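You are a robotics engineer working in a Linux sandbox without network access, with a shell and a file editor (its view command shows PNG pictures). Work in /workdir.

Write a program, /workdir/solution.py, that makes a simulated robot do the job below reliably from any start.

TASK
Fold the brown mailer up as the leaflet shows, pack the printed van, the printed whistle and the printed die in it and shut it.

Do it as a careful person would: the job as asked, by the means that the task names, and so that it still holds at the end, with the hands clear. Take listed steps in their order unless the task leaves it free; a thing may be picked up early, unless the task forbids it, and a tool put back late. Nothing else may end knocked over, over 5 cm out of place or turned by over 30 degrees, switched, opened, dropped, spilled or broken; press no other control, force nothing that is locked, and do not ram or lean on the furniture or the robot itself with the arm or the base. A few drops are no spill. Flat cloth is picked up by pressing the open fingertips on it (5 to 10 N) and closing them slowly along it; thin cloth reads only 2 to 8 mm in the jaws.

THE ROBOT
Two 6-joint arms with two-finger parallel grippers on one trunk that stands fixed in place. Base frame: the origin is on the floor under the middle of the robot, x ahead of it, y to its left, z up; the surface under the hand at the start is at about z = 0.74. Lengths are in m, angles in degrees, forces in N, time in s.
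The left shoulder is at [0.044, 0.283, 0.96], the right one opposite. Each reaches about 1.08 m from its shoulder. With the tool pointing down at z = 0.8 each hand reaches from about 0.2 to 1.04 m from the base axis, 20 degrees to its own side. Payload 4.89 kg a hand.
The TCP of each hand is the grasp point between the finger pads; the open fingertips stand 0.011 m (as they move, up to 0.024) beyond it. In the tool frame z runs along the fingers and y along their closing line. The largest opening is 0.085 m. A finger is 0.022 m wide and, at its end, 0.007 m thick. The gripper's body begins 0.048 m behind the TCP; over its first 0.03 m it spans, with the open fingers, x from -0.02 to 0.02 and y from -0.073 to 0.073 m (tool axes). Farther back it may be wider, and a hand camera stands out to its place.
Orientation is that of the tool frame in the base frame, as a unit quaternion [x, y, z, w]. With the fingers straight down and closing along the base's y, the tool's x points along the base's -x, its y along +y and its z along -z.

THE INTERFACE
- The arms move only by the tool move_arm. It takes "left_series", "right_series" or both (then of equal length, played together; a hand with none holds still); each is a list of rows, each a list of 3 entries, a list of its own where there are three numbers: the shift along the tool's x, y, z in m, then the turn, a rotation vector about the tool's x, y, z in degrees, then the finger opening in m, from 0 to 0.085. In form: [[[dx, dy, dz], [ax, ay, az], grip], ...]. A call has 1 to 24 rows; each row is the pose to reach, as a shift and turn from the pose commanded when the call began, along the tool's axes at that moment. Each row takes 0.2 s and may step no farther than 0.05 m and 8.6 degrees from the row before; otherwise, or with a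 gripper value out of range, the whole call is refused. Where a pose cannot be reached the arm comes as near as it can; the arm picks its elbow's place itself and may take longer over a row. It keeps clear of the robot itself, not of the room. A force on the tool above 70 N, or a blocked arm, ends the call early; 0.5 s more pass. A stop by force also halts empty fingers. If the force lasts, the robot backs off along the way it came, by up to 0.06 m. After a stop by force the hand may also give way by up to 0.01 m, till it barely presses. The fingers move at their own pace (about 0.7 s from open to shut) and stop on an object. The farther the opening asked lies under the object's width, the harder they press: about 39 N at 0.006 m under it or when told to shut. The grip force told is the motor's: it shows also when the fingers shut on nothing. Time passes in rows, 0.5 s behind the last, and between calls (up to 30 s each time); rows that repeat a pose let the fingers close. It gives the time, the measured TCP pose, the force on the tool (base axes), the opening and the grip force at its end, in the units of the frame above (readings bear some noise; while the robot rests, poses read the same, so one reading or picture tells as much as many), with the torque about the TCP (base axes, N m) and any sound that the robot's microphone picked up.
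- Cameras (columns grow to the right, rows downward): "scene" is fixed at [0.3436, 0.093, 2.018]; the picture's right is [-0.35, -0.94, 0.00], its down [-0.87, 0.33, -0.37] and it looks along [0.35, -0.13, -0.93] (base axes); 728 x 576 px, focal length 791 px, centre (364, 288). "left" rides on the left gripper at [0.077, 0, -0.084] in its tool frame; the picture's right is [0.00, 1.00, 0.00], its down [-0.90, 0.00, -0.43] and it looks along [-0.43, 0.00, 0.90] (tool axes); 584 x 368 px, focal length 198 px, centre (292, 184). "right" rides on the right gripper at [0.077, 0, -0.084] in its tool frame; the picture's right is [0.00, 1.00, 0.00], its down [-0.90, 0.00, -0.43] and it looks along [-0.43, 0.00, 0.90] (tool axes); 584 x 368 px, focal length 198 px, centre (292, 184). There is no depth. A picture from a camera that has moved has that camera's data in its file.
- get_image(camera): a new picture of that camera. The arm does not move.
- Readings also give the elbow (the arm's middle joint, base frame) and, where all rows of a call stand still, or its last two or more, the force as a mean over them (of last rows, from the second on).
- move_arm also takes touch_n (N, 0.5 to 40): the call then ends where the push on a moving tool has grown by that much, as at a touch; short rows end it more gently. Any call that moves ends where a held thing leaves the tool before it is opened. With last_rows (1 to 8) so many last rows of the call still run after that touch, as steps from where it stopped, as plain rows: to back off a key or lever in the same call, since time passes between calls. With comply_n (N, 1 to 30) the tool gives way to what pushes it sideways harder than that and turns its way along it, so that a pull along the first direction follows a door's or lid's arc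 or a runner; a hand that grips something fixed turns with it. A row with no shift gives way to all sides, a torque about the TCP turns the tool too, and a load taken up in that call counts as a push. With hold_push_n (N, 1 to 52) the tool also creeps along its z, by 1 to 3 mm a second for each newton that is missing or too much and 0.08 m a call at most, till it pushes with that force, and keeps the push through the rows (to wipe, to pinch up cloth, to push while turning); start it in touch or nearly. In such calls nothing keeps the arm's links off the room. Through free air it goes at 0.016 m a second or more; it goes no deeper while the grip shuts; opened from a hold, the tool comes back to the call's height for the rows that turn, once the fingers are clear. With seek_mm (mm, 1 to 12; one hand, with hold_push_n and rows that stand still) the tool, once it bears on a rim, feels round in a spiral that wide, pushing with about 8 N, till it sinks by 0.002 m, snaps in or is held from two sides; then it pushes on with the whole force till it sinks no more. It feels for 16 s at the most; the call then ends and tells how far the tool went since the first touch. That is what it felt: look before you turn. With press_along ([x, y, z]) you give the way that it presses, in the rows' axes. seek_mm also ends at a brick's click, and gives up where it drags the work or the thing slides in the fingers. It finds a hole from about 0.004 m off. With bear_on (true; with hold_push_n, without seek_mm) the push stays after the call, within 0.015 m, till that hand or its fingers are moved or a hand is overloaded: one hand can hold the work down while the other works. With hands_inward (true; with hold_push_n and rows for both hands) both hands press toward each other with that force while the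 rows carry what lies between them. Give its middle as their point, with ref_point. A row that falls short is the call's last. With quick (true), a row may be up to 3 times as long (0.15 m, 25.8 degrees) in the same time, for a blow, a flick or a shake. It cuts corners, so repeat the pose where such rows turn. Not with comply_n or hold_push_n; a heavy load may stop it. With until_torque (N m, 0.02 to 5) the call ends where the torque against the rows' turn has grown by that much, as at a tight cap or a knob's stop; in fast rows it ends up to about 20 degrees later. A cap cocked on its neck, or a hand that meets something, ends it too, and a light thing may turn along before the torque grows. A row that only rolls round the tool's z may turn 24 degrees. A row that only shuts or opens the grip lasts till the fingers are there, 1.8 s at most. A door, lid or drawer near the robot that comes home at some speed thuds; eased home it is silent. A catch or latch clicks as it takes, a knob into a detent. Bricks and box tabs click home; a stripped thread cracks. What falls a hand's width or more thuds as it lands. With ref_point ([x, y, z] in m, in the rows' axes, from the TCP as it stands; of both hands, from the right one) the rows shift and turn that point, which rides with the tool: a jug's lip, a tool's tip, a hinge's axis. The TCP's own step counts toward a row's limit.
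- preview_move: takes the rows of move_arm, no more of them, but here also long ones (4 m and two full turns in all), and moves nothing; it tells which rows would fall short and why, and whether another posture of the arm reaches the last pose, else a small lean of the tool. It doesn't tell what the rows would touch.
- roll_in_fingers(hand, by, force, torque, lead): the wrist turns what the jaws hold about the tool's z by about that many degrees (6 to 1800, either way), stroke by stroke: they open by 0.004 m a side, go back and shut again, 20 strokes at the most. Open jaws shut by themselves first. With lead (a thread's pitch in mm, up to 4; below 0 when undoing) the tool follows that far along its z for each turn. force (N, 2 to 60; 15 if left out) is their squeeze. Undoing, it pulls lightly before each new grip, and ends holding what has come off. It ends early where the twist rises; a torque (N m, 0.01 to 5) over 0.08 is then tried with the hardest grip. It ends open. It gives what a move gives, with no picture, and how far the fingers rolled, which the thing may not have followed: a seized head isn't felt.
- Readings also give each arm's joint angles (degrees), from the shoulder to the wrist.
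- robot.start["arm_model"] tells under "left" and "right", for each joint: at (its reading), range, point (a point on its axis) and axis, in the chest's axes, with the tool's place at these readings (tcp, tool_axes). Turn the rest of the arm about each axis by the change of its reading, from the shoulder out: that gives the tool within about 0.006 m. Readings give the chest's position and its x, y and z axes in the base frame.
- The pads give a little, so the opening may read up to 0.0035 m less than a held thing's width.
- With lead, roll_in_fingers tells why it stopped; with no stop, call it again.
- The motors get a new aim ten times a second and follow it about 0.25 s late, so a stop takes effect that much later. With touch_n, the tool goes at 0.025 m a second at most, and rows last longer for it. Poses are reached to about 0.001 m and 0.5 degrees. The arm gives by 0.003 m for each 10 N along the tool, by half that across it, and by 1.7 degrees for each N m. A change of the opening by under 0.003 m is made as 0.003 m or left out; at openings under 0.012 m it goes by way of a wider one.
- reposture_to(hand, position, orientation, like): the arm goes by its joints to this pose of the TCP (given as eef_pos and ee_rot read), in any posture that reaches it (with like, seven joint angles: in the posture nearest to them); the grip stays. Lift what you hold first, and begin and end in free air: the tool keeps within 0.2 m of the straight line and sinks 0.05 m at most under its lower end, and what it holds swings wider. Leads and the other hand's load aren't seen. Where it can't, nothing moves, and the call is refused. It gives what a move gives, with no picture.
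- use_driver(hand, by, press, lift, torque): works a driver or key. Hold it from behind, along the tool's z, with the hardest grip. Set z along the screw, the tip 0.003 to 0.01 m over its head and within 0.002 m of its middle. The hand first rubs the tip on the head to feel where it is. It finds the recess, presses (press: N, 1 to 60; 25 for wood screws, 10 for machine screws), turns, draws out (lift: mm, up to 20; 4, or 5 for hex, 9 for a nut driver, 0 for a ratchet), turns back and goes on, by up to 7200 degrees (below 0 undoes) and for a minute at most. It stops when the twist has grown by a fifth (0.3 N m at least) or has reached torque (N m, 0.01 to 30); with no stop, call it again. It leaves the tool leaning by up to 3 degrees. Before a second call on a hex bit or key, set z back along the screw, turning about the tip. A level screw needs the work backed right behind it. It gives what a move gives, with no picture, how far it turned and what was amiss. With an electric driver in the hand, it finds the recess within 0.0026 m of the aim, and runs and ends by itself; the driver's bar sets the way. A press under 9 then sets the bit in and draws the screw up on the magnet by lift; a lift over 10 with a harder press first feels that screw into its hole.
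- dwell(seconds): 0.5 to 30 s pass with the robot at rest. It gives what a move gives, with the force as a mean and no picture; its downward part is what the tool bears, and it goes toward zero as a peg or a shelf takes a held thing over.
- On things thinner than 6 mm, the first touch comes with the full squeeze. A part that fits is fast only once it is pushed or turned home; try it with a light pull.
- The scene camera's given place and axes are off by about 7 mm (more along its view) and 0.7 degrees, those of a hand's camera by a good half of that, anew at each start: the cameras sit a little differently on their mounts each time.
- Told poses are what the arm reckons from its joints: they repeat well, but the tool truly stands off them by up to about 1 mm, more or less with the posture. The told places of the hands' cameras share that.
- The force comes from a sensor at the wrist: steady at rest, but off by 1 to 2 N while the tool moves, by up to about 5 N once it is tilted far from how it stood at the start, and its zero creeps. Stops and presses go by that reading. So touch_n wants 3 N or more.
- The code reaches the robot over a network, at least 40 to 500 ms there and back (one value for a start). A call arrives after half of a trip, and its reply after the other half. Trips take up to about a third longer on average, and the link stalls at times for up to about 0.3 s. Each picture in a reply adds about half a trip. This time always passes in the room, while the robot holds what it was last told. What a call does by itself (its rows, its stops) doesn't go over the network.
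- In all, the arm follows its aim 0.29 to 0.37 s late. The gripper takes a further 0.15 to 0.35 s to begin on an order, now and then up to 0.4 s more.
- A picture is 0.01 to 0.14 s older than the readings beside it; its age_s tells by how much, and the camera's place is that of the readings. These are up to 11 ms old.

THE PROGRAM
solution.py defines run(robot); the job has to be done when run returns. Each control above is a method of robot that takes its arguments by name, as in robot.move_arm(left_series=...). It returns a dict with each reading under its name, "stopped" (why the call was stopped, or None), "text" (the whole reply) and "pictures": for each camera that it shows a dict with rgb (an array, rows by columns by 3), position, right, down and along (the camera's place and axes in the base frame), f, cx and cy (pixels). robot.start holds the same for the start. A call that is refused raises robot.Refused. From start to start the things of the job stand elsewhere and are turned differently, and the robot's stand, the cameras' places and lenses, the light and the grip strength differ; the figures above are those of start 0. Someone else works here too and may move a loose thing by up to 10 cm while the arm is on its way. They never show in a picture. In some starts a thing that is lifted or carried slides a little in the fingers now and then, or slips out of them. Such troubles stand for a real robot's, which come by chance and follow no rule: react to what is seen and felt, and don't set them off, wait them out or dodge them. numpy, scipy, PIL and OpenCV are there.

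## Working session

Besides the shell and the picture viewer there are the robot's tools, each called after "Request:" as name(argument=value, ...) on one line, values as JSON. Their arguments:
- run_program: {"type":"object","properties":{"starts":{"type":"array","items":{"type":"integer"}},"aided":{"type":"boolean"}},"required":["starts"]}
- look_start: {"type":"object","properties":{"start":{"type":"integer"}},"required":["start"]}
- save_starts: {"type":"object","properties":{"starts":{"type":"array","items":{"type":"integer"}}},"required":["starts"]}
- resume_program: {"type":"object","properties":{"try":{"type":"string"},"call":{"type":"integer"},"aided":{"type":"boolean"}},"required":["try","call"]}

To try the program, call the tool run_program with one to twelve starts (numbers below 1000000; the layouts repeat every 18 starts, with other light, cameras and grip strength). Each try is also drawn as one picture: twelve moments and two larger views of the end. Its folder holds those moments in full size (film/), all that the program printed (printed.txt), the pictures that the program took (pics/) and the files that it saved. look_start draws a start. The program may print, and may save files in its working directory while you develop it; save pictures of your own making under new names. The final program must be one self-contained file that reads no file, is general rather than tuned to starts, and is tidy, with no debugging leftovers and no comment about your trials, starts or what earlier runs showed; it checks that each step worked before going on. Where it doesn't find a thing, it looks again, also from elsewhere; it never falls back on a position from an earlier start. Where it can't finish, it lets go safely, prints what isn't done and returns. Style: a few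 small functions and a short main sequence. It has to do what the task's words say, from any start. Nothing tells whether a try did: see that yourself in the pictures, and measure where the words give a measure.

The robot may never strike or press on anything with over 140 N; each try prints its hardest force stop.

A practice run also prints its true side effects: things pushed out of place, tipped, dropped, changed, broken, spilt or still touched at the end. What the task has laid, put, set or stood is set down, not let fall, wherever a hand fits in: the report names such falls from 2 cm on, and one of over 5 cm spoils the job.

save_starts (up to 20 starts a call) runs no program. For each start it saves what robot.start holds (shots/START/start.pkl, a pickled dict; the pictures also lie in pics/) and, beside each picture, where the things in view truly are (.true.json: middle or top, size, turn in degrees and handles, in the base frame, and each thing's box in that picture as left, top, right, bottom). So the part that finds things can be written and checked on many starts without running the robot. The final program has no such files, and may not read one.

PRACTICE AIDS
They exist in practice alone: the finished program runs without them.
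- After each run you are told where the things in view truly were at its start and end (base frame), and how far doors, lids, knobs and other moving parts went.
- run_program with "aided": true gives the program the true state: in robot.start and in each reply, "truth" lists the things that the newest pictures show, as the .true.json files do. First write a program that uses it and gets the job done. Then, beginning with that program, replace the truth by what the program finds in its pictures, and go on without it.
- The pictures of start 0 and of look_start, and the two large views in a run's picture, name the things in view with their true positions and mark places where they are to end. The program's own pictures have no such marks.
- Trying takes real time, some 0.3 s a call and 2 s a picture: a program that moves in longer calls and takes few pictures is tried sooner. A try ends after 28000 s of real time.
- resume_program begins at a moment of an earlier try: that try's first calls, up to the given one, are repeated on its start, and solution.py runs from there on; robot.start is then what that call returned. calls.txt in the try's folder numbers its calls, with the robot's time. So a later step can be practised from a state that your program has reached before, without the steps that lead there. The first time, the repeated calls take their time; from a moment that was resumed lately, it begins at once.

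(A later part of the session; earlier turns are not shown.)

```bash
cd /workdir && pip list 2>/dev/null | head -40; mkdir -p dev && cat > dev/lib.py <<'E'
import numpy as np, cv2, pickle, time
from scipy.spatial.transform import Rotation as Rot

HANDS = ("left", "right")
def unit(v):
    v = np.asarray(v, float); return v / np.linalg.norm(v)
def rot(axis, deg):
    return Rot.from_rotvec(unit(axis) * np.radians(deg)).as_matrix()
def frame(z, x):
    z = unit(z); x = np.asarray(x, float); x = unit(x - z * (x @ z))
    return np.column_stack([x, np.cross(z, x), z])
DOWN = frame([0, 0, -1], [-1, 0, 0])
X, Y, Z = np.eye(3)

class Bot:
    def __init__(s, robot):
        s.r = robot; s.last = robot.start; s.cmd = {}; s.grip = {}; s.T = {}; s.n = 0
        for h in HANDS:
            s.sync(h); w = s.last[h + "_grip_width"]; s.grip[h] = 0.0 if w < 0.003 else min(0.085, w)
        s.note(s.last)
    def note(s, r):
        for t in r.get("truth", []) or []: s.T[t["name"].replace("brown mailer ", "")] = t
    def pose(s, h):
        return np.array(s.last[h + "_eef_pos"]), Rot.from_quat(s.last[h + "_ee_rot"]).as_matrix()
    def force(s, h): return np.array(s.last[h + "_wrist_force"])
    def sync(s, h): s.cmd[h] = s.pose(h)
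    def pic(s, cam):
        r = s.r.get_image(camera=cam); s.n += 1; s.note(r); return r["pictures"][cam]
    def rows(s, paths, **kw):
        n = max(len(p) for p in paths.values())
        for i in range(0, n, 24):
            a = {}; end = {}
            for h, path in paths.items():
                path = (list(path) + [path[-1]] * n)[:n][i:i + 24]
                p0, R0 = s.cmd[h]
                a[h + "_series"] = [[[float(v) for v in R0.T @ (p - p0)], [float(v) for v in Rot.from_matrix(R0.T @ R).as_rotvec(degrees=True)], float(g)] for p, R, g in path]
                end[h] = path[-1]
            s.last = s.r.move_arm(**a, **kw); s.n += 1; s.note(s.last)
            for h in paths:
                s.cmd[h] = end[h][:2]; s.grip[h] = end[h][2]
                if s.last["stopped"] or "hold_push_n" in kw: s.sync(h)
            if s.last["stopped"]: return s.last["stopped"]
    def line(s, h, way, step=0.04, turn=7.5):
        out = []; p0, R0 = s.cmd[h]; g = s.grip[h]
        for w in way:
            p, R = np.asarray(w[0], float), w[1]; g = w[2] if len(w) > 2 else g
            rv = Rot.from_matrix(R0.T @ R).as_rotvec()
            n = max(1, int(np.ceil(max(np.linalg.norm(p - p0) / step, np.degrees(np.linalg.norm(rv)) / turn))))
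            out += [(p0 + (p - p0) * k / n, R0 @ Rot.from_rotvec(rv * k / n).as_matrix(), g) for k in range(1, n + 1)]
            p0, R0 = p, R
        return out
    def go(s, step=0.04, turn=7.5, opts={}, **ways):
        return s.rows({h: s.line(h, w, step, turn) for h, w in ways.items()}, **opts)
    def show(s, tag, h=None):
        o = f"[{s.n}] {tag} t={s.last['clock']} stop={s.last['stopped']}"
        for k in ([h] if h else HANDS):
            p, R = s.pose(k)
            o += f" | {k[0]} p={np.round(p,4)} err={np.round((p-s.cmd[k][0])*1000,1)} {np.degrees(Rot.from_matrix(R.T@s.cmd[k][1]).magnitude()):.1f} F={s.force(k)} w={s.last[k+'_grip_width']}"
        extra = [l for l in s.last["text"].split("\n") if not l.startswith(("left_", "right_", "chest", "clock"))]
        print(o, extra if extra else "")
    def angles(s):
        print("   ", {k: t["now"] for k, t in s.T.items() if "now" in t and abs(t["now"]) > 0.5}, [s.T["brown mailer"][k] for k in ("centre", "yaw", "tilt")])
E
cat > dev/e1.py <<'E'
def run(robot):
    b = Bot(robot)
    m = b.T["brown mailer"]; c = np.array(m["centre"]); c[2] = 0.74
    M = rot(Z, m["yaw"])
    W = lambda x, y, z: c + M @ np.array([x, y, z]) / 1000
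    t0 = time.time()
    b.go(left=[(W(-20, 0, 80), DOWN, 0)], right=[(W(260, 0, 80), DOWN, 0)])
    print(b.last["text"]); print(list(b.last.keys()), list(b.last["pictures"].keys()), time.time() - t0)
    b.show("above")
    b.go(right=[(W(260, 0, 10), DOWN, 0)], opts=dict(touch_n=4)); b.show("touch table"); print(b.last["text"])
    b.go(left=[(W(-20, 0, 10), DOWN, 0)], opts=dict(touch_n=4)); b.show("touch card")
    p, R = b.cmd["left"]
    b.rows({"left": [(p, R, 0)] * 5}, hold_push_n=15, bear_on=True); b.show("bear"); print(b.last["text"])
    p, R = b.pose("right")
    b.go(right=[(p + [0, 0, 0.001], DOWN, 0)]); b.show("lift 1mm")
    z = (p[2] + 0.001 - 0.74) * 1000
    b.go(right=[(W(220, 25, z), DOWN, 0)]); b.show("near")
    b.go(right=[(W(200, 25, z), DOWN, 0)], step=0.002, opts=dict(touch_n=3)); b.show("edge")
    b.pic("scene"); b.pic("right"); b.angles()
    q = M.T @ (b.pose("right")[0] - c) * 1000; print(q)
    way = [(W(q[0] - 56.5 * (1 - np.cos(a)) - 0.5, 25, z + 56.5 * np.sin(a)), DOWN, 0) for a in np.radians(np.arange(2, 40, 3))]
    b.go(right=way); b.show("arc")
    b.pic("scene"); b.pic("right"); b.pic("left"); b.angles()
    b.go(right=[(W(260, 25, 80), DOWN, 0)]); b.show("away")
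    b.pic("scene"); b.pic("right"); b.angles()
    print(time.time() - t0)
E
cat dev/lib.py dev/e1.py > solution.py
```

```text
(no output)
```

Request:
run_program(starts=[11], aided=true)

```text
start 11: the program ran to its end; ended at 22 s after 16 calls; force stops 0; side effects: mailer is still touched; picture: runs/002_start11/film.png
truly, at the start (base frame, m): brown mailer middle [0.763, 0.027, 0.741], turned -89.0 degrees; printed van middle [0.847, -0.341, 0.75], turned -175.0 degrees; brown mailer inside top [0.767, 0.027, 0.743], turned -89.0 degrees; printed whistle middle [0.988, -0.289, 0.748], turned -148.0 degrees; printed die middle [0.934, 0.219, 0.75], turned 23.0 degrees; brown mailer left front ear middle [0.682, 0.128, 0.741], turned to -0.0 degrees (shut 90.0, open 0.0); brown mailer left inner wall middle [0.759, 0.204, 0.741], turned to -0.0 degrees (shut 90.0, open 0.0); brown mailer left wall top middle [0.76, 0.172, 0.741], turned to -0.0 degrees (shut 90.0, open 0.0); nozzle middle [0.775, 0.335, 0.761], turned -90.0 degrees; brown mailer left outer wall middle [0.761, 0.14, 0.741], turned to -0.0 degrees (shut 90.0, open 0.0); nozzle holder middle [0.771, 0.335, 0.749], turned -90.0 degrees; brown mailer right inner wall middle [0.768, -0.149, 0.741], turned to -0.0 degrees (shut 90.0, open 0.0); brown mailer front wall middle [0.683, 0.025, 0.741], turned to 0.0 degrees (shut 90.0, open 0.0); brown mailer right wall top middle [0.767, -0.118, 0.741], turned to -0.0 degrees (shut 90.0, open 0.0); brown mailer left back ear middle [0.84, 0.132, 0.741], turned to 0.0 degrees (shut 90.0, open 0.0); silicone sock middle [0.715, 0.47, 0.757], turned 0.0 degrees
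truly, at the end (base frame, m): brown mailer middle [0.764, 0.027, 0.741], turned -89.0 degrees; printed van middle [0.847, -0.341, 0.75], turned -175.0 degrees; brown mailer inside top [0.768, 0.027, 0.743], turned -89.0 degrees; printed whistle middle [0.988, -0.289, 0.748], turned -148.0 degrees; printed die middle [0.934, 0.219, 0.75], turned 23.0 degrees; brown mailer front wall middle [0.683, 0.025, 0.741], turned to 0.0 degrees (shut 90.0, open 0.0); brown mailer back wall middle [0.844, 0.029, 0.741], turned to 0.0 degrees (shut 90.0, open 0.0); brown mailer left outer wall middle [0.761, 0.14, 0.741], turned to 0.0 degrees (shut 90.0, open 0.0); brown mailer left front ear middle [0.682, 0.128, 0.742], turned to 0.0 degrees (shut 90.0, open 0.0); brown mailer left back ear middle [0.84, 0.132, 0.741], turned to 0.0 degrees (shut 90.0, open 0.0); brown mailer right inner wall middle [0.768, -0.149, 0.742], turned to 0.0 degrees (shut 90.0, open 0.0); brown mailer left wall top middle [0.76, 0.172, 0.742], turned to -0.0 degrees (shut 90.0, open 0.0); brown mailer right outer wall middle [0.766, -0.085, 0.741], turned to 0.0 degrees (shut 90.0, open 0.0); brown mailer right wall top middle [0.767, -0.118, 0.742], turned to -0.0 degrees (shut 90.0, open 0.0); brown mailer right front ear middle [0.687, -0.077, 0.742], turned to 0.0 degrees (shut 90.0, open 0.0); brown mailer right back ear middle [0.845, -0.073, 0.742], turned to 0.0 degrees (shut 90.0, open 0.0)
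truly, parts that move: brown mailer left front ear turns from 90 (shut) to 0 (open) degrees: -0 at the start, -0 to -0 on the way, 0 at the end; brown mailer left inner wall turns from 90 (shut) to 0 (open) degrees: -0 at the start, -0 to -0 on the way, -0 at the end; brown mailer left wall top turns from 90 (shut) to 0 (open) degrees: -0 at the start, -0 to -0 on the way, -0 at the end; brown mailer left outer wall turns from 90 (shut) to 0 (open) degrees: -0 at the start, -0 to -0 on the way, 0 at the end; brown mailer right inner wall turns from 90 (shut) to 0 (open) degrees: -0 at the start, -0 to -0 on the way, 0 at the end; brown mailer front wall turns from 90 (shut) to 0 (open) degrees: 0 at the start, 0 to 0 on the way, 0 at the end; brown mailer right wall top turns from 90 (shut) to 0 (open) degrees: -0 at the start, -0 to -0 on the way, -0 at the end; brown mailer left back ear turns from 90 (shut) to 0 (open) degrees: 0 at the start, 0 to 0 on the way, 0 at the end
28]
left_still pressing with: 15
left_ft_torque: [0.02, 0.03, 0.02]
left_grip_width: 0.0
left_gripper_force: 23.9
left_joint angles: [18.3, 54.5, 0.0, 65.9, 120.3, 90.0, 18.3]
left_elbow: [0.3859, 0.3048, 1.207]
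right_eef_pos: [0.7678, -0.2325, 0.7645]
right_ee_rot: [0.0, 1.0, 0.0, 0.002]
right_wrist_force: [-0.5, 0.0, 0.4]
right_mean force: [-0.24, -0.12, 0.54]
right_ft_torque: [0.01, -0.06, 0.02]
right_grip_width: 0.0
right_gripper_force: 24.9
right_joint angles: [4.3, 47.2, 0.0, 81.2, 128.6, 90.0, 4.3]
right_elbow: [0.37, -0.3901, 1.2491]
left joints allow a turn about the tool's z of: [190.0, -150.0]
chest position: [-0.0005, -0.0, 0.9601]
chest axes: [[1.0, 0.0, 0.0004], [0.0, 1.0, 0.0], [-0.0004, 0.0, 1.0]]
[5] lift 1mm t=11.7 stop=None | l p=[0.7625 0.0475 0.7669] err=[0. 0. 0.] 0.0 F=[-4.7  1.9 14.1] w=0.0 | r p=[ 0.7673 -0.2327  0.7656] err=[-0.5 -0.2  0.1] 0.2 F=[-0.2  0.1  0.8] w=0.0 ["right joints allow a turn about the tool's z of: [170.0, -180.0]"]
[6] near t=12.8 stop=None | l p=[0.7626 0.0475 0.7669] err=[0.1 0.  0. ] 0.0 F=[-4.5  1.2 14.3] w=0.0 | r p=[ 0.7911 -0.1923  0.7662] err=[-0.7  0.2  0.7] 0.1 F=[-0.3 -0.3  0.5] w=0.0 ["right joints allow a turn about the tool's z of: [160.0, -180.0]"]
[7] edge t=15.6 stop=stopped in row 11 (right hand): the force on the tool changed by as much as was asked; the commanded pose now lies on the row's line, as far along as the tool got | l p=[0.7626 0.0474 0.7668] err=[ 0.1 -0.1 -0.1] 0.0 F=[-5.3  2.  15.7] w=0.0 | r p=[ 0.791  -0.1761  0.7669] err=[0. 0. 0.] 0.0 F=[-0.8  1.4  2.3] w=0.0 ["right joints allow a turn about the tool's z of: [160.0, -180.0]", "stopped in row 11 (right hand): the force on the tool changed by as much as was asked; the commanded pose now lies on the row's line, as far along as the tool got"]
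    {} [[0.763, 0.027, 0.741], -89.0, 0]
[203.55773427  24.45115172  26.9       ]
[10] arc t=19.2 stop=None | l p=[0.7627 0.0474 0.7668] err=[ 0.2 -0.1 -0.1] 0.0 F=[-4.5  1.8 15.6] w=0.0 | r p=[ 0.7913 -0.1643  0.799 ] err=[-0.  -0.7 -1.3] 0.2 F=[-0.4 -0.1  0.1] w=0.0 ["right joints allow a turn about the tool's z of: [160.0, -180.0]"]
    {} [[0.764, 0.027, 0.741], -89.0, 0]
[14] away t=21.5 stop=None | l p=[0.7628 0.0474 0.7668] err=[ 0.3 -0.1 -0.1] 0.0 F=[-4.7  1.8 16. ] w=0.0 | r p=[ 0.7933 -0.2326  0.8183] err=[ 0.8 -0.1 -1.7] 0.4 F=[-0.1  0.4  0.3] w=0.0 ["right joints allow a turn about the tool's z of: [170.0, -180.0]"]
    {} [[0.764, 0.027, 0.741], -89.0, 0]
14.111352920532227
```

```bash
cd /workdir && ls -R runs/002_start11 | head -60; cat runs/002_start11/calls.txt | cut -c1-200; grep -v '^left_\|^right_\|^chest' runs/002_start11/printed.txt | head -20 | cut -c1-500
```

```text
runs/002_start11:
calls.txt
film
film.png
pics
printed.txt
solution.py

runs/002_start11/film:
00_0s.png
01_6s.png
02_6s.png
03_12s.png
04_12s.png
05_16s.png
06_16s.png
07_19s.png
08_19s.png
09_22s.png
10_22s.png
11_22s.png

runs/002_start11/pics:
000_left.json
000_left.png
000_right.json
000_right.png
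000_scene.json
000_scene.png
010_scene.json
010_scene.png
011_right.json
011_right.png
013_scene.json
013_scene.png
014_right.json
014_right.png
015_left.json
015_left.png
017_scene.json
017_scene.png
018_right.json
018_right.png
1 2.5 s move_arm
2 5.9 s move_arm
3 9.0 s move_arm
4 10.7 s move_arm
5 11.7 s move_arm
6 12.8 s move_arm
7 15.6 s move_arm
8 15.7 s get_image
9 15.8 s get_image
10 19.2 s move_arm
11 19.2 s get_image
12 19.3 s get_image
13 19.4 s get_image
14 21.5 s move_arm
15 21.6 s get_image
16 21.7 s get_image
clock: 2.5
left joints allow a turn about the tool's z of: [190.0, -150.0]
right joints allow a turn about the tool's z of: [170.0, -180.0]
['stopped', 'text', 'clock', 'left_eef_pos', 'left_ee_rot', 'left_wrist_force', 'left_ft_torque', 'left_grip_width', 'left_gripper_force', 'left_joint angles', 'left_elbow', 'right_eef_pos', 'right_ee_rot', 'right_wrist_force', 'right_ft_torque', 'right_grip_width', 'right_gripper_force', 'right_joint angles', 'right_elbow', "left joints allow a turn about the tool's z of", "right joints allow a turn about the tool's z of", 'chest position', 'chest axes', 'truth', 'pictures'] [] 0.88151121139526
[1] above t=2.5 stop=None | l p=[0.7627 0.0471 0.8197] err=[ 0.   0.1 -0.3] 0.0 F=[-0.5  0.3  0.3] w=0.0 | r p=[ 0.7676 -0.2327  0.8202] err=[0.1 0.3 0.2] 0.3 F=[-0.1  0.3  0.4] w=0.0 ["left joints allow a turn about the tool's z of: [190.0, -150.0]", "right joints allow a turn about the tool's z of: [170.0, -180.0]"]
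[2] touch table t=5.9 stop=stopped in row 2 (right hand): the force on the tool changed by as much as was asked; the commanded pose now lies on the row's line, as far along as the tool got | l p=[0.7629 0.0471 0.8197] err=[ 0.2  0.1 -0.3] 0.1 F=[-0.7  0.2 -0.1] w=0.0 | r p=[ 0.7681 -0.2325  0.7642] err=[0. 0. 0.] 0.0 F=[-0.3 -0.4  1.4] w=0.0 ["right joints allow a turn about the tool's z of: [170.0, -180.0]", "stopped in row 2 (right hand): the force on the tool changed by as much as was asked; 
clock: 5.9
right joints allow a turn about the tool's z of: [170.0, -180.0]
stopped in row 2 (right hand): the force on the tool changed by as much as was asked; the commanded pose now lies on the row's line, as far along as the tool got
[3] touch card t=9.0 stop=stopped in row 2 (left hand): the force on the tool changed by as much as was asked; the commanded pose now lies on the row's line, as far along as the tool got | l p=[0.7625 0.0475 0.7672] err=[0. 0. 0.] 0.0 F=[-0.3 -0.1  0.9] w=0.0 | r p=[ 0.7681 -0.2325  0.7642] err=[0. 0. 0.] 0.2 F=[-0.6 -0.4  1. ] w=0.0 ["left joints allow a turn about the tool's z of: [190.0, -150.0]", "stopped in row 2 (left hand): the force on the tool changed by as much as was asked; the comman
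[4] bear t=10.7 stop=None | l p=[0.7625 0.0475 0.7669] err=[0. 0. 0.] 0.0 F=[-4.4  1.9 14.3] w=0.0 | r p=[ 0.7678 -0.2325  0.7645] err=[-0.3  0.   0.3] 0.1 F=[-0.5  0.   0.4] w=0.0 ["left joints allow a turn about the tool's z of: [190.0, -150.0]"]
clock: 10.7
left joints allow a turn about the tool's z of: [190.0, -150.0]
[5] lift 1mm t=11.7 stop=None | l p=[0.7625 0.0475 0.7669] err=[0. 0. 0.] 0.0 F=[-4.7  1.9 14.1] w=0.0 | r p=[ 0.7673 -0.2327  0.7656] err=[-0.5 -0.2  0.1] 0.2 F=[-0.2  0.1  0.8] w=0.0 ["right joints allow a turn about the tool's z of: [170.0, -180.0]"]
[6] near t=12.8 stop=None | l p=[0.7626 0.0475 0.7669] err=[0.1 0.  0. ] 0.0 F=[-4.5  1.2 14.3] w=0.0 | r p=[ 0.7911 -0.1923  0.7662] err=[-0.7  0.2  0.7] 0.1 F=[-0.3 -0.3  0.5] w=0.0 ["right joints allow a turn about the tool's z of: [160.0, -180.0]"]
[7] edge t=15.6 stop=stopped in row 11 (right hand): the force on the tool changed by as much as was asked; the commanded pose now lies on the row's line, as far along as the tool got | l p=[0.7626 0.0474 0.7668] err=[ 0.1 -0.1 -0.1] 0.0 F=[-5.3  2.  15.7] w=0.0 | r p=[ 0.791  -0.1761  0.7669] err=[0. 0. 0.] 0.0 F=[-0.8  1.4  2.3] w=0.0 ["right joints allow a turn about the tool's z of: [160.0, -180.0]", "stopped in row 11 (right hand): the force on the tool changed by as much as was asked; the 
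    {} [[0.763, 0.027, 0.741], -89.0, 0]
[203.55773427  24.45115172  26.9       ]
[10] arc t=19.2 stop=None | l p=[0.7627 0.0474 0.7668] err=[ 0.2 -0.1 -0.1] 0.0 F=[-4.5  1.8 15.6] w=0.0 | r p=[ 0.7913 -0.1643  0.799 ] err=[-0.  -0.7 -1.3] 0.2 F=[-0.4 -0.1  0.1] w=0.0 ["right joints allow a turn about the tool's z of: [160.0, -180.0]"]
    {} [[0.764, 0.027, 0.741], -89.0, 0]
```

View /workdir/runs/002_start11/film.png

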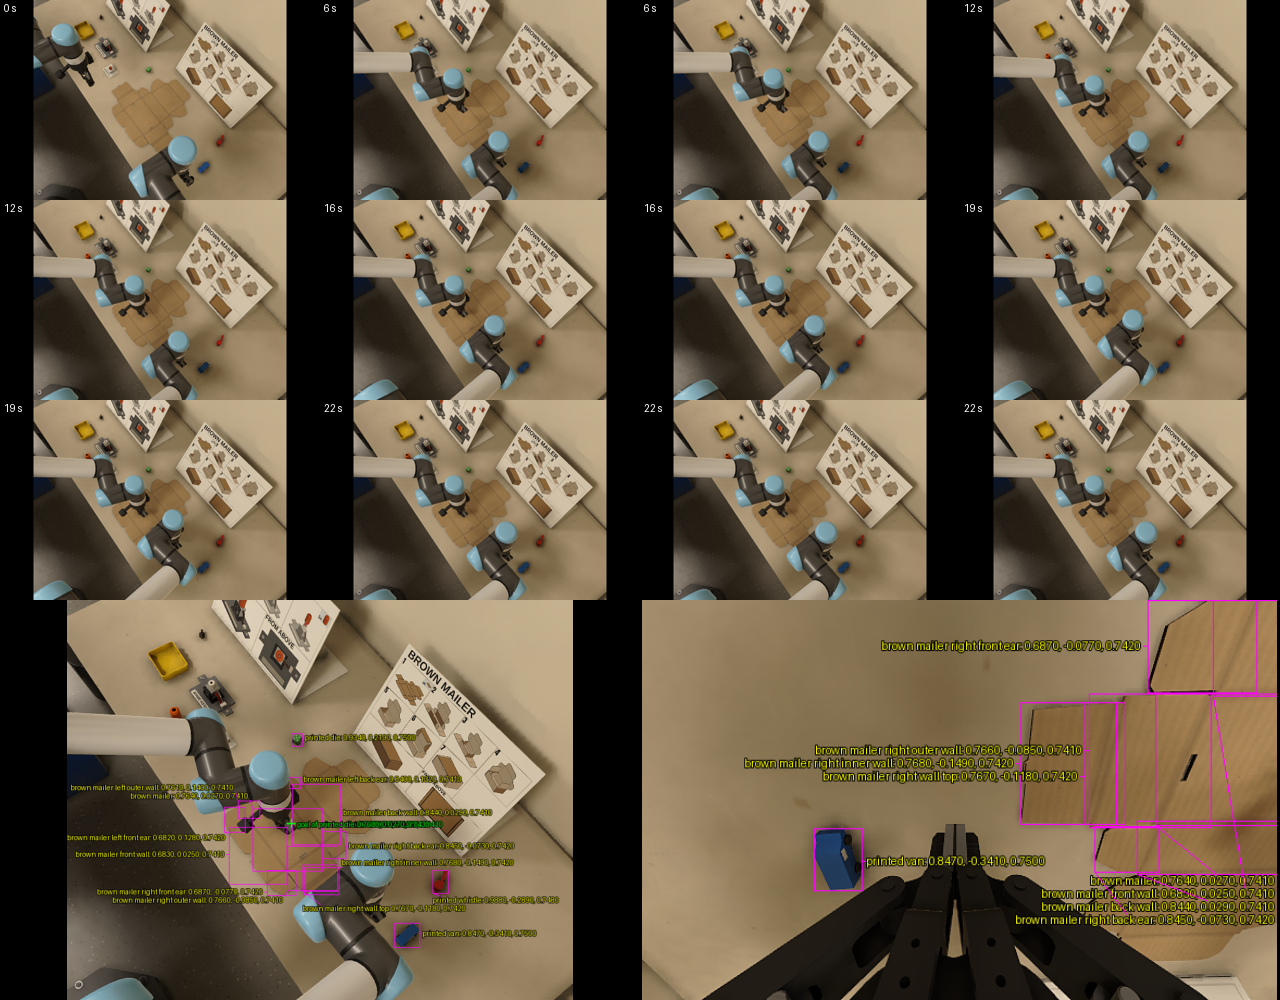

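```bash
cd /workdir && cat > dev/mont.py <<'E'
import sys
from PIL import Image, ImageDraw
# mont.py out cols scale files...  (file may be name@x0,y0,x1,y1)
out,cols,sc=sys.argv[1],int(sys.argv[2]),float(sys.argv[3])
ims=[]
for f in sys.argv[4:]:
    n,*c=f.split('@'); im=Image.open(n).convert('RGB')
    if c: im=im.crop(tuple(int(v) for v in c[0].split(',')))
    im=im.resize((int(im.width*sc),int(im.height*sc)),Image.LANCZOS)
    ImageDraw.Draw(im).text((3,3),n.split('/')[-1],fill=(255,255,0)); ims.append(im)
w=max(i.width for i in ims);h=max(i.height for i in ims)
W=Image.new('RGB',(w*cols,h*((len(ims)+cols-1)//cols)))
for k,i in enumerate(ims): W.paste(i,(w*(k%cols),h*(k//cols)))
W.save(out)
E
P=runs/002_start11/pics; python3 dev/mont.py v/a.png 2 2.5 $P/011_right.png@170,90,450,300 $P/015_left.png@0,90,280,300
```

```text
(no output)
```

View /workdir/v/a.png

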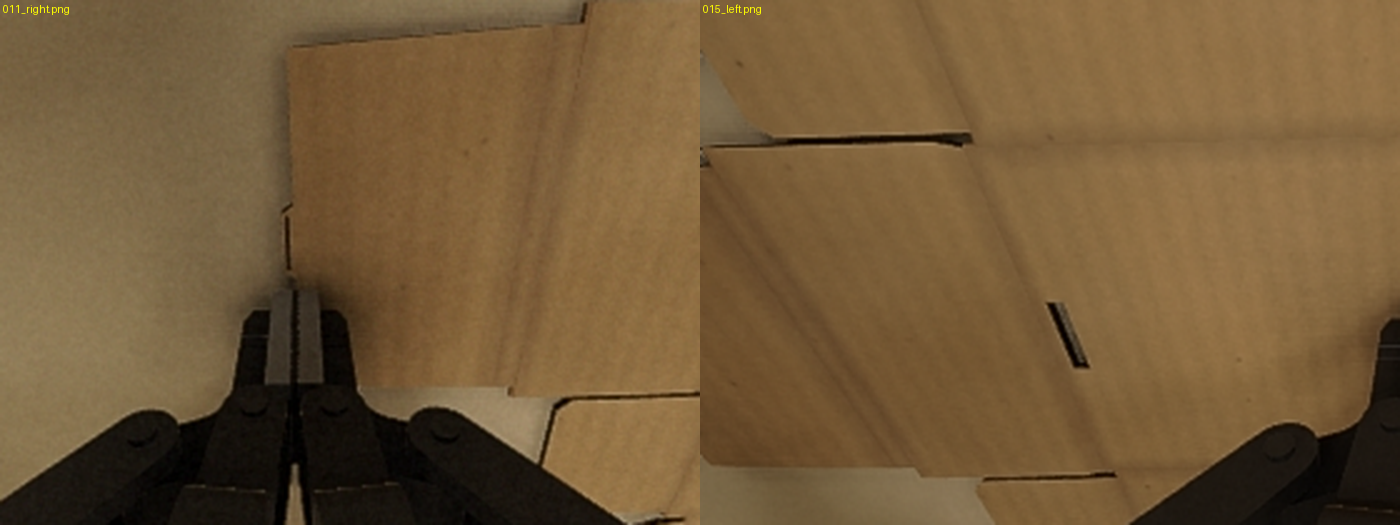

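```bash
cd /workdir && python3 - <<'E'
s=open('dev/lib.py').read()
a=s.index('    def show(s'); 
s=s[:a]+'''    def show(s, tag, h=None):
        o = f"[{s.n}] {tag} t={s.last['clock']}" + (f" STOP({s.last['stopped'][:70]})" if s.last['stopped'] else "")
        for k in ([h] if h else HANDS):
            p, R = s.pose(k)
            o += f" |{k[0]} q={np.round(s.M.T@(p-s.c)*1000,1)} e={np.round(s.M.T@(p-s.cmd[k][0])*1000,1)} {np.degrees(Rot.from_matrix(R.T@s.cmd[k][1]).magnitude()):.1f} F={np.round(s.M.T@s.force(k),1)} w={s.last[k+'_grip_width']}"
        extra = [l for l in s.last["text"].split("\\n") if not l.startswith(("left", "right", "chest", "clock", "stopped"))]
        log(o, extra if extra else "")
    def angles(s):
        log("   ", {"".join(w[0] for w in k.split()): t["now"] for k, t in s.T.items() if "now" in t and abs(t["now"]) > 0.5}, [s.T["brown mailer"][k] for k in ("centre", "yaw", "tilt")])
    def locate(s):
        m = s.T["brown mailer"]; s.c = np.array(m["centre"]); s.c[2] = 0.74; s.M = rot(Z, m["yaw"])
    def W(s, x, y, z): return s.c + s.M @ np.array([x, y, z]) / 1000
np.set_printoptions(suppress=True, linewidth=200)
def log(*a):
    with open("log.txt", "a") as f: print(*a, file=f)
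'''
open('dev/lib.py','w').write(s)
E
cat > dev/e2.py <<'E'
def run(robot):
    b = Bot(robot); b.locate(); W = b.W
    RL = frame([0, -1, -0.0], [0, 0, 1])
    RL = rot(Y, 0) @ RL
    b.go(left=[([0.70, 0.2, 0.95], DOWN, 0)], right=[([0.70, -0.25, 1.0], DOWN, 0)])
    RL = frame([0, -1, 0], [-1, 0, 0])
    b.go(left=[([0.75, 0.0, 0.95], RL, 0)], right=[([0.66, -0.06, 0.975], DOWN, 0)])
    b.go(right=[([0.66, -0.01, 0.975], DOWN, 0)]); b.show("view1"); b.pic("left")
    b.go(right=[([0.66, -0.01, 0.975], rot(Z, -90) @ DOWN, 0)]); b.show("view2"); b.pic("left")
    b.go(right=[([0.66, -0.15, 0.975], DOWN, 0)])
    b.go(left=[([0.75, 0.1, 0.95], DOWN, 0)])
    b.go(left=[(W(-20, 0, 40), DOWN, 0)], right=[(W(260, 0, 35), DOWN, 0)])
    b.go(right=[(W(260, 0, 10), DOWN, 0)], opts=dict(touch_n=4)); b.show("touch table", "right")
    z = (b.pose("right")[0][2] - 0.74) * 1000
    b.go(left=[(W(-20, 0, 10), DOWN, 0)], opts=dict(touch_n=4))
    p, R = b.cmd["left"]
    b.rows({"left": [(p, R, 0)] * 5}, hold_push_n=15, bear_on=True); b.show("bear", "left")
    for name, R, x0 in (("back", DOWN, 209), ("side", rot(Z, -90) @ DOWN, 216)):
        b.go(right=[(W(240, 25, 60), R, 0), (W(x0 + 6, 25, z + 2), R, 0)])
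        for dx in (6, 4, 2, 0, -1, -2, -3, -4):
            b.go(right=[(W(x0 + dx, 25, z - 0.1), R, 0)] * 2); b.show(name + str(dx), "right")
            if b.force("right")[1] < -4: break
        b.pic("right"); b.angles()
        way = [(W(x0 + dx - 56.5 * (1 - np.cos(a)), 25, z + 56.5 * np.sin(a)), R, 0) for a in np.radians(np.arange(2, 30, 3))]
        b.go(right=way); b.show("arc", "right")
        b.pic("right"); b.angles()
        b.go(right=[(W(260, 25, 80), R, 0)])
        b.pic("right"); b.angles()
E
cat dev/lib.py dev/e2.py > solution.py
```

```text
(no output)
```

Request:
run_program(starts=[11], aided=true)

```text
start 11: the program ran to its end; ended at 55 s after 40 calls; force stops 0; side effects: mailer is still touched; picture: runs/003_start11/film.png
truly, at the start (base frame, m): brown mailer middle [0.763, 0.027, 0.741], turned -89.0 degrees; printed van middle [0.847, -0.341, 0.75], turned -175.0 degrees; brown mailer inside top [0.767, 0.027, 0.743], turned -89.0 degrees; printed whistle middle [0.988, -0.289, 0.748], turned -148.0 degrees; printed die middle [0.934, 0.219, 0.75], turned 23.0 degrees; brown mailer left front ear middle [0.682, 0.128, 0.741], turned to -0.0 degrees (shut 90.0, open 0.0); brown mailer left inner wall middle [0.759, 0.204, 0.741], turned to -0.0 degrees (shut 90.0, open 0.0); brown mailer left wall top middle [0.76, 0.172, 0.741], turned to -0.0 degrees (shut 90.0, open 0.0); nozzle middle [0.775, 0.335, 0.761], turned -90.0 degrees; brown mailer left outer wall middle [0.761, 0.14, 0.741], turned to -0.0 degrees (shut 90.0, open 0.0); nozzle holder middle [0.771, 0.335, 0.749], turned -90.0 degrees; brown mailer right inner wall middle [0.768, -0.149, 0.741], turned to -0.0 degrees (shut 90.0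, open 0.0); brown mailer front wall middle [0.683, 0.025, 0.741], turned to 0.0 degrees (shut 90.0, open 0.0); brown mailer right wall top middle [0.767, -0.118, 0.741], turned to -0.0 degrees (shut 90.0, open 0.0); brown mailer left back ear middle [0.84, 0.132, 0.741], turned to 0.0 degrees (shut 90.0, open 0.0); silicone sock middle [0.715, 0.47, 0.757], turned 0.0 degrees
truly, at the end (base frame, m): brown mailer middle [0.764, 0.028, 0.741], turned -89.0 degrees; printed van middle [0.847, -0.341, 0.75], turned -175.0 degrees; printed whistle middle [0.988, -0.289, 0.748], turned -148.0 degrees; printed die middle [0.934, 0.219, 0.75], turned 23.0 degrees; brown mailer left outer wall middle [0.761, 0.14, 0.741], turned to 0.0 degrees (shut 90.0, open 0.0); brown mailer front wall middle [0.684, 0.026, 0.741], turned to 0.0 degrees (shut 90.0, open 0.0); brown mailer back wall middle [0.844, 0.03, 0.741], turned to 0.0 degrees (shut 90.0, open 0.0); brown mailer left front ear middle [0.682, 0.128, 0.742], turned to 0.0 degrees (shut 90.0, open 0.0); brown mailer left back ear middle [0.84, 0.132, 0.741], turned to 0.0 degrees (shut 90.0, open 0.0); brown mailer right inner wall middle [0.768, -0.149, 0.742], turned to 0.1 degrees (shut 90.0, open 0.0); brown mailer right wall top middle [0.767, -0.117, 0.742], turned to -0.1 degrees (shut 90.0, open 0.0); brown mailer right outer wall middle [0.767, -0.085, 0.742], turned to 0.0 degrees (shut 90.0, open 0.0); brown mailer right front ear middle [0.687, -0.077, 0.742], turned to 0.0 degrees (shut 90.0, open 0.0); brown mailer right back ear middle [0.845, -0.073, 0.742], turned to 0.0 degrees (shut 90.0, open 0.0); brown mailer lid middle [0.923, 0.032, 0.742], turned to -0.0 degrees (shut 90.0, open 0.0); brown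 mailer left lid wing middle [0.921, 0.125, 0.741], turned to 0.0 degrees (shut 90.0, open 0.0)
truly, parts that move: brown mailer left front ear turns from 90 (shut) to 0 (open) degrees: -0 at the start, -0 to -0 on the way, 0 at the end; brown mailer left inner wall turns from 90 (shut) to 0 (open) degrees: -0 at the start, -0 to -0 on the way, -0 at the end; brown mailer left wall top turns from 90 (shut) to 0 (open) degrees: -0 at the start, -0 to -0 on the way, -0 at the end; brown mailer left outer wall turns from 90 (shut) to 0 (open) degrees: -0 at the start, -0 to -0 on the way, 0 at the end; brown mailer right inner wall turns from 90 (shut) to 0 (open) degrees: -0 at the start, -0 to 11.8 on the way, 0.1 at the end; brown mailer front wall turns from 90 (shut) to 0 (open) degrees: 0 at the start, 0 to 0 on the way, 0 at the end; brown mailer right wall top turns from 90 (shut) to 0 (open) degrees: -0 at the start, -0.1 to 11.9 on the way, -0.1 at the end; brown mailer left back ear turns from 90 (shut) to 0 (open) degrees: 0 at the start, 0 to 0 on the way, 0 at the end
```

```bash
cd /workdir && R=runs/003_start11; cat $R/log.txt; ls $R/pics | grep png; P=$R/pics; python3 dev/mont.py v/a.png 2 2 $(ls $P/*_left.png | tail -2 | sed 's/$/@100,0,450,250/') $(ls $P/*_right.png | tail -6 | sed -n '2p;5p' | sed 's/$/@150,50,500,300/')
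```

```text
[3] view1 t=6.9 |l q=[ 21.4 -14.7 209.9] e=[-5.3 -1.2 -0.1] 2.3 F=[-0.3  1.2  3.5] w=0.0 |r q=[  34.8 -103.   234.6] e=[-0.4  0.6 -0.4] 0.3 F=[-0.4  0.5  0.4] w=0.0 
[5] view2 t=10.1 |l q=[ 21.3 -14.7 210. ] e=[-5.4 -1.2  0. ] 2.3 F=[-0.4  1.   3.4] w=0.0 |r q=[  34.9 -103.   234.9] e=[-0.3  0.6 -0.1] 0.3 F=[-0.3  0.4  0.1] w=0.0 
[10] touch table t=20.5 STOP(stopped in row 1 (right hand): the force on the tool changed by as muc) |r q=[259.9   0.5  24. ] e=[0. 0. 0.] 0.0 F=[-0.5  0.2  1.7] w=0.0 
[12] bear t=23.8 |l q=[-32.6  -1.2  26.9] e=[0. 0. 0.] 0.0 F=[-0.6 -3.1 16.1] w=0.0 
[14] back6 t=26.5 |r q=[214.4  24.6  24.6] e=[-0.6 -0.4  0.7] 0.3 F=[ 0.2 -0.   0.4] w=0.0 
[15] back4 t=27.6 |r q=[212.7  24.5  24.4] e=[-0.3 -0.5  0.5] 0.3 F=[-0.3 -0.3  0.2] w=0.0 
[16] back2 t=28.8 |r q=[211.1  25.1  24.2] e=[0.1 0.1 0.3] 0.3 F=[-0.  -0.6  0.1] w=0.0 
[17] back0 t=29.9 |r q=[208.9  25.   24.8] e=[-0.1 -0.   0.9] 0.3 F=[-0.2  0.   0.4] w=0.0 
[18] back-1 t=31.1 |r q=[208.6  25.4  25. ] e=[0.6 0.4 1.1] 0.3 F=[ 0.9 -0.2  2. ] w=0.0 
[19] back-2 t=32.2 |r q=[207.7  25.2  26.4] e=[0.7 0.2 2.5] 0.3 F=[ 2.4 -0.1  4.2] w=0.0 
[20] back-3 t=33.3 |r q=[207.4  25.2  26.3] e=[1.4 0.2 2.4] 0.3 F=[ 2.6 -0.2  4.6] w=0.0 
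[21] back-4 t=34.5 |r q=[206.1  25.3  26.4] e=[1.1 0.3 2.5] 0.3 F=[ 3.4 -1.6  6. ] w=0.0 
    {} [[0.764, 0.027, 0.741], -89.0, 0]
[23] arc t=37.3 |r q=[197.9  25.1  52.4] e=[-0.   0.1  1. ] 0.3 F=[-0.5 -0.4  0.2] w=0.0 
    {} [[0.764, 0.027, 0.741], -89.0, 0]
    {} [[0.764, 0.027, 0.741], -89.0, 0]
[28] side6 t=43.1 |r q=[221.9  24.5  24.8] e=[-0.1 -0.5  0.9] 0.2 F=[-0.2  0.1  0.7] w=0.0 
[29] side4 t=44.3 |r q=[220.4  25.   24.4] e=[ 0.4 -0.   0.5] 0.2 F=[0.  0.  0.1] w=0.0 
[30] side2 t=45.4 |r q=[218.   25.   24.2] e=[-0.  -0.   0.3] 0.2 F=[-0.  -0.3  0.2] w=0.0 
[31] side0 t=46.6 |r q=[215.6  25.2  24.6] e=[-0.4  0.2  0.7] 0.2 F=[ 0.3 -0.3  0.2] w=0.0 
[32] side-1 t=47.8 |r q=[215.1  25.3  24.2] e=[0.1 0.3 0.3] 0.2 F=[ 0.3  0.3 -0.2] w=0.0 
[33] side-2 t=48.9 |r q=[214.2  25.6  24.6] e=[0.2 0.6 0.7] 0.2 F=[0.1 0.1 0. ] w=0.0 
[34] side-3 t=50.0 |r q=[213.9  25.5  25. ] e=[0.9 0.5 1.1] 0.4 F=[ 2.9  0.7 -0.2] w=0.0 
[35] side-4 t=51.2 |r q=[213.8  25.4  24.7] e=[1.8 0.4 0.8] 0.4 F=[4.1 0.6 0.4] w=0.0 
    {} [[0.764, 0.027, 0.741], -89.0, 0]
[37] arc t=54.0 |r q=[207.8  25.5  51.8] e=[2.9 0.5 0.4] 0.7 F=[6.3 0.3 1.8] w=0.0 
    {'riw': 11.8, 'rwt': 11.9, 'row': 1.7} [[0.764, 0.028, 0.741], -89.0, 0]
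    {} [[0.764, 0.028, 0.741], -89.0, 0]
000_left.png
000_right.png
000_scene.png
005_left.png
007_left.png
027_right.png
030_right.png
032_right.png
044_right.png
047_right.png
049_right.png
```

View /workdir/v/a.png

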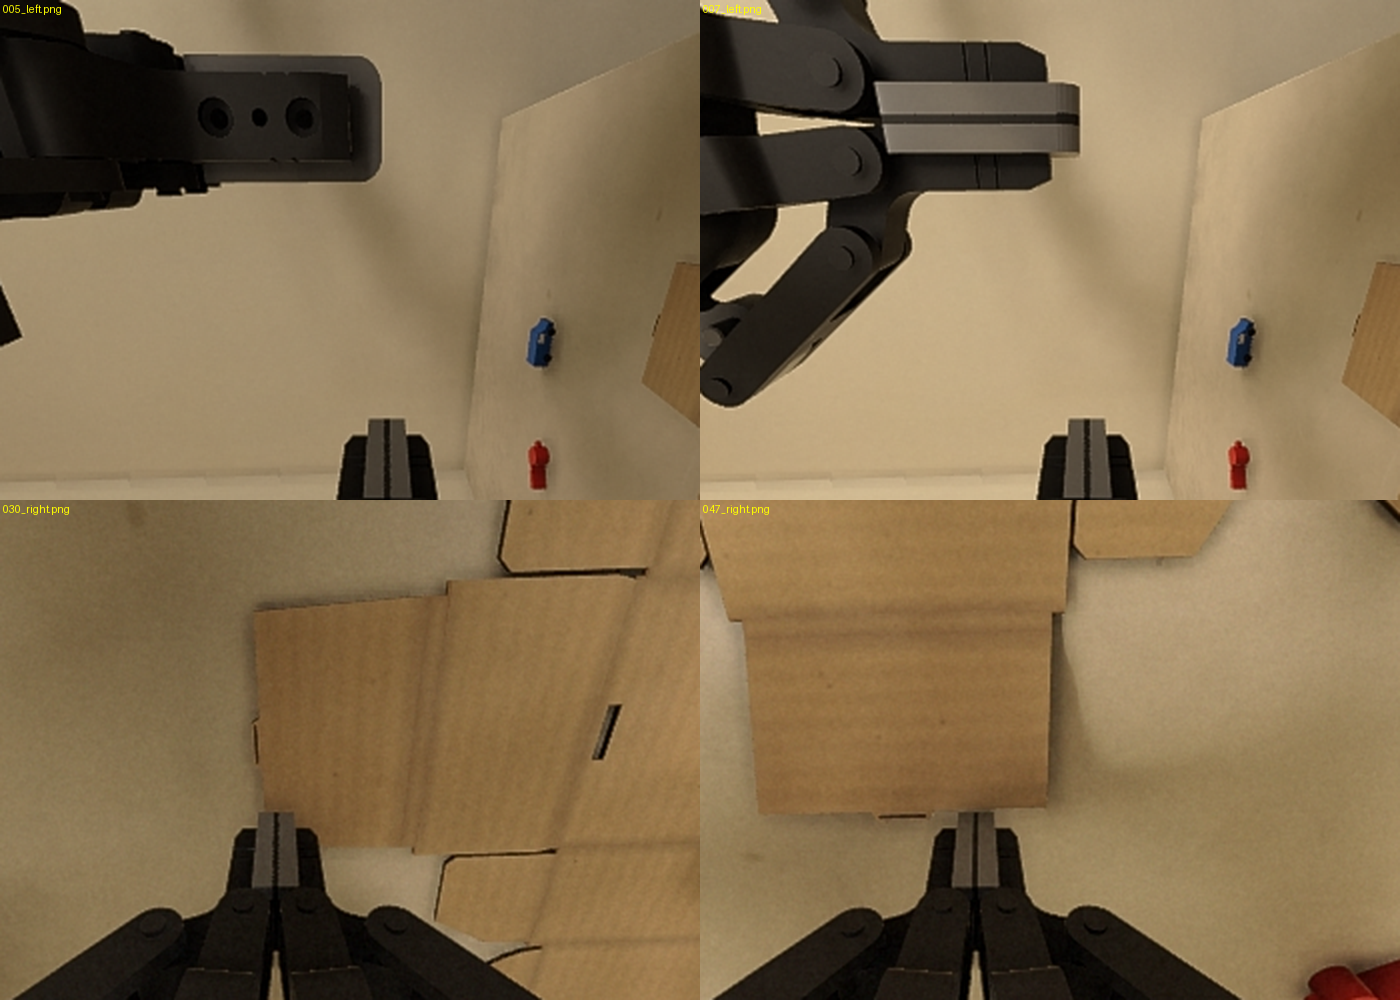

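```bash
cd /workdir && python3 - <<'E'
s=open('dev/lib.py').read()
s=s.replace('''s.last = s.r.move_arm(**a, **kw); s.n += 1; s.note(s.last)''','''s.last = s.r.move_arm(**a, **kw); s.n += 1; s.note(s.last)
            with open("texts.txt", "a") as f: print(s.n, s.last["text"], file=f)''')
s+='''
TIP = 0.0242
def hand(b, tip, lean=(0, 0), spin=0, corner=(0, 0)):
    """pose with the shut tip's point `corner` (tool x,y mm) at mailer point tip (mm); lean = body tilt toward mailer (+x,+y); spin about tool axis"""
    t = np.hypot(*lean)
    R = rot(Z, spin) @ frame(-Z, -Y)
    if t: R = rot([-lean[1], lean[0], 0], t) @ R
    R = b.M @ R
    return b.W(*tip) - R @ [corner[0] / 1000, corner[1] / 1000, TIP], R
def hold(b, h, n=15):
    p, R = b.cmd[h]
    b.go(opts=dict(touch_n=4), **{h: [(p - 0.03 * Z, R)]})
    p, R = b.cmd[h]
    b.rows({h: [(p, R, b.grip[h])] * 5}, hold_push_n=n, bear_on=True, press_along=[float(v) for v in R.T @ -Z]); b.show("hold", h)
'''
open('dev/lib.py','w').write(s)
E
cat > dev/e3.py <<'E'
def wall_tip(th, L=57.5, push=1.5):
    a = np.radians(th)
    if th <= 90:
        return (L - push * (th < 50)) * np.cos(a) + 1.5 * np.sin(a), max(0, L * np.sin(a) - 10 * max(0, (th - 40) / 50))
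    r = L - 10
    return r * np.cos(a) + 1.5 * np.sin(a), 1.5 + r * np.sin(a) - 1.5 * np.cos(a)
def run(robot):
    b = Bot(robot); b.locate(); W = b.W
    H = lambda *a, **k: hand(b, *a, **k)
    b.go(left=[(*H((-45, 25, 60), (-35, 15)), 0), H((-45, 25, 15), (-35, 15))], right=[(*H((45, -130, 100)), 0), H((45, -125, 10))]); b.show("above")
    hold(b, "left")
    def P(th):
        d, z = wall_tip(th); return H((45, -51.5 - d, z), corner=(-9.5, 0))
    b.go(right=[H((45, -115, 0), corner=(-9.5, 0))] * 2); b.show("down", "right")
    b.go(right=[P(0)] * 2, step=0.002); b.show("edge", "right")
    th0 = 0
    for top in (30, 60, 90, 110, 130, 150):
        for th in range(th0, top, 15):
            b.go(right=[P(t) for t in range(th, min(top, th + 15) + 1, 3)] + [P(min(top, th + 15))] * 2); b.show(f"th{min(top, th + 15)}", "right")
        b.pic("right"); b.angles()
        if top == 30: th0 = 30; continue
        b.go(right=[P(t) for t in range(top, 10, -5)]); b.pic("right"); b.angles()
        th0 = int(b.T["front wall"]["now"])
        robot.dwell(seconds=10); b.pic("right"); b.angles()
        b.go(right=[P(t) for t in range(15, th0 + 1, 5)] + [P(max(th0, 15))])
    b.pic("scene"); b.pic("left"); b.angles()
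E
cat dev/lib.py dev/e3.py > solution.py
```

```text
(no output)
```

Request:
run_program(starts=[11], aided=true)

```text
start 11: the program ran to its end; ended at 178 s after 76 calls; force stops 0; side effects: mailer is still touched; picture: runs/004_start11/film.png
truly, at the start (base frame, m): brown mailer middle [0.763, 0.027, 0.741], turned -89.0 degrees; printed van middle [0.847, -0.341, 0.75], turned -175.0 degrees; brown mailer inside top [0.767, 0.027, 0.743], turned -89.0 degrees; printed whistle middle [0.988, -0.289, 0.748], turned -148.0 degrees; printed die middle [0.934, 0.219, 0.75], turned 23.0 degrees; brown mailer left front ear middle [0.682, 0.128, 0.741], turned to -0.0 degrees (shut 90.0, open 0.0); brown mailer left inner wall middle [0.759, 0.204, 0.741], turned to -0.0 degrees (shut 90.0, open 0.0); brown mailer left wall top middle [0.76, 0.172, 0.741], turned to -0.0 degrees (shut 90.0, open 0.0); nozzle middle [0.775, 0.335, 0.761], turned -90.0 degrees; brown mailer left outer wall middle [0.761, 0.14, 0.741], turned to -0.0 degrees (shut 90.0, open 0.0); nozzle holder middle [0.771, 0.335, 0.749], turned -90.0 degrees; brown mailer right inner wall middle [0.768, -0.149, 0.741], turned to -0.0 degrees (shut 90.0, open 0.0); brown mailer front wall middle [0.683, 0.025, 0.741], turned to 0.0 degrees (shut 90.0, open 0.0); brown mailer right wall top middle [0.767, -0.118, 0.741], turned to -0.0 degrees (shut 90.0, open 0.0); brown mailer left back ear middle [0.84, 0.132, 0.741], turned to 0.0 degrees (shut 90.0, open 0.0); silicone sock middle [0.715, 0.47, 0.757], turned 0.0 degrees
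truly, at the end (base frame, m): brown mailer middle [0.765, 0.027, 0.741], turned -88.0 degrees; printed van middle [0.847, -0.341, 0.75], turned -175.0 degrees; brown mailer inside top [0.769, 0.027, 0.743], turned -88.0 degrees; printed whistle middle [0.988, -0.289, 0.748], turned -148.0 degrees; printed die middle [0.934, 0.219, 0.75], turned 23.0 degrees; brown mailer left outer wall middle [0.761, 0.14, 0.742], turned to 0.0 degrees (shut 90.0, open 0.0); brown mailer left back ear middle [0.84, 0.132, 0.742], turned to 0.1 degrees (shut 90.0, open 0.0); brown mailer front wall middle [0.685, 0.024, 0.742], turned to -0.0 degrees (shut 90.0, open 0.0); brown mailer right front ear middle [0.689, -0.078, 0.742], turned to -0.0 degrees (shut 90.0, open 0.0); brown mailer back wall middle [0.845, 0.03, 0.741], turned to 0.0 degrees (shut 90.0, open 0.0); brown mailer left wall top middle [0.76, 0.172, 0.742], turned to -0.0 degrees (shut 90.0, open 0.0); brown mailer left front ear middle [0.682, 0.127, 0.741], turned to 0.0 degrees (shut 90.0, open 0.0); brown mailer left inner wall middle [0.759, 0.203, 0.742], turned to -0.0 degrees (shut 90.0, open 0.0); brown mailer left lid wing middle [0.921, 0.125, 0.741], turned to 0.0 degrees (shut 90.0, open 0.0); brown mailer right outer wall middle [0.769, -0.085, 0.742], turned to 0.0 degrees (shut 90.0, open 0.0); brown mailer lid middle [0.924, 0.032, 0.742], turned to -0.0 degrees (shut 90.0, open 0.0)
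truly, parts that move: brown mailer left front ear turns from 90 (shut) to 0 (open) degrees: -0 at the start, -0 to -0 on the way, 0 at the end; brown mailer left inner wall turns from 90 (shut) to 0 (open) degrees: -0 at the start, -0 to -0 on the way, -0 at the end; brown mailer left wall top turns from 90 (shut) to 0 (open) degrees: -0 at the start, -0 to -0 on the way, -0 at the end; brown mailer left outer wall turns from 90 (shut) to 0 (open) degrees: -0 at the start, -0 to -0 on the way, 0 at the end; brown mailer right inner wall turns from 90 (shut) to 0 (open) degrees: -0 at the start, -0 to -0 on the way, -0 at the end; brown mailer front wall turns from 90 (shut) to 0 (open) degrees: 0 at the start, 0 to 1.1 on the way, -0 at the end; brown mailer right wall top turns from 90 (shut) to 0 (open) degrees: -0 at the start, -0 to -0 on the way, -0 at the end; brown mailer left back ear turns from 90 (shut) to 0 (open) degrees: 0 at the start, 0 to 0.1 on the way, 0.1 at the end
```

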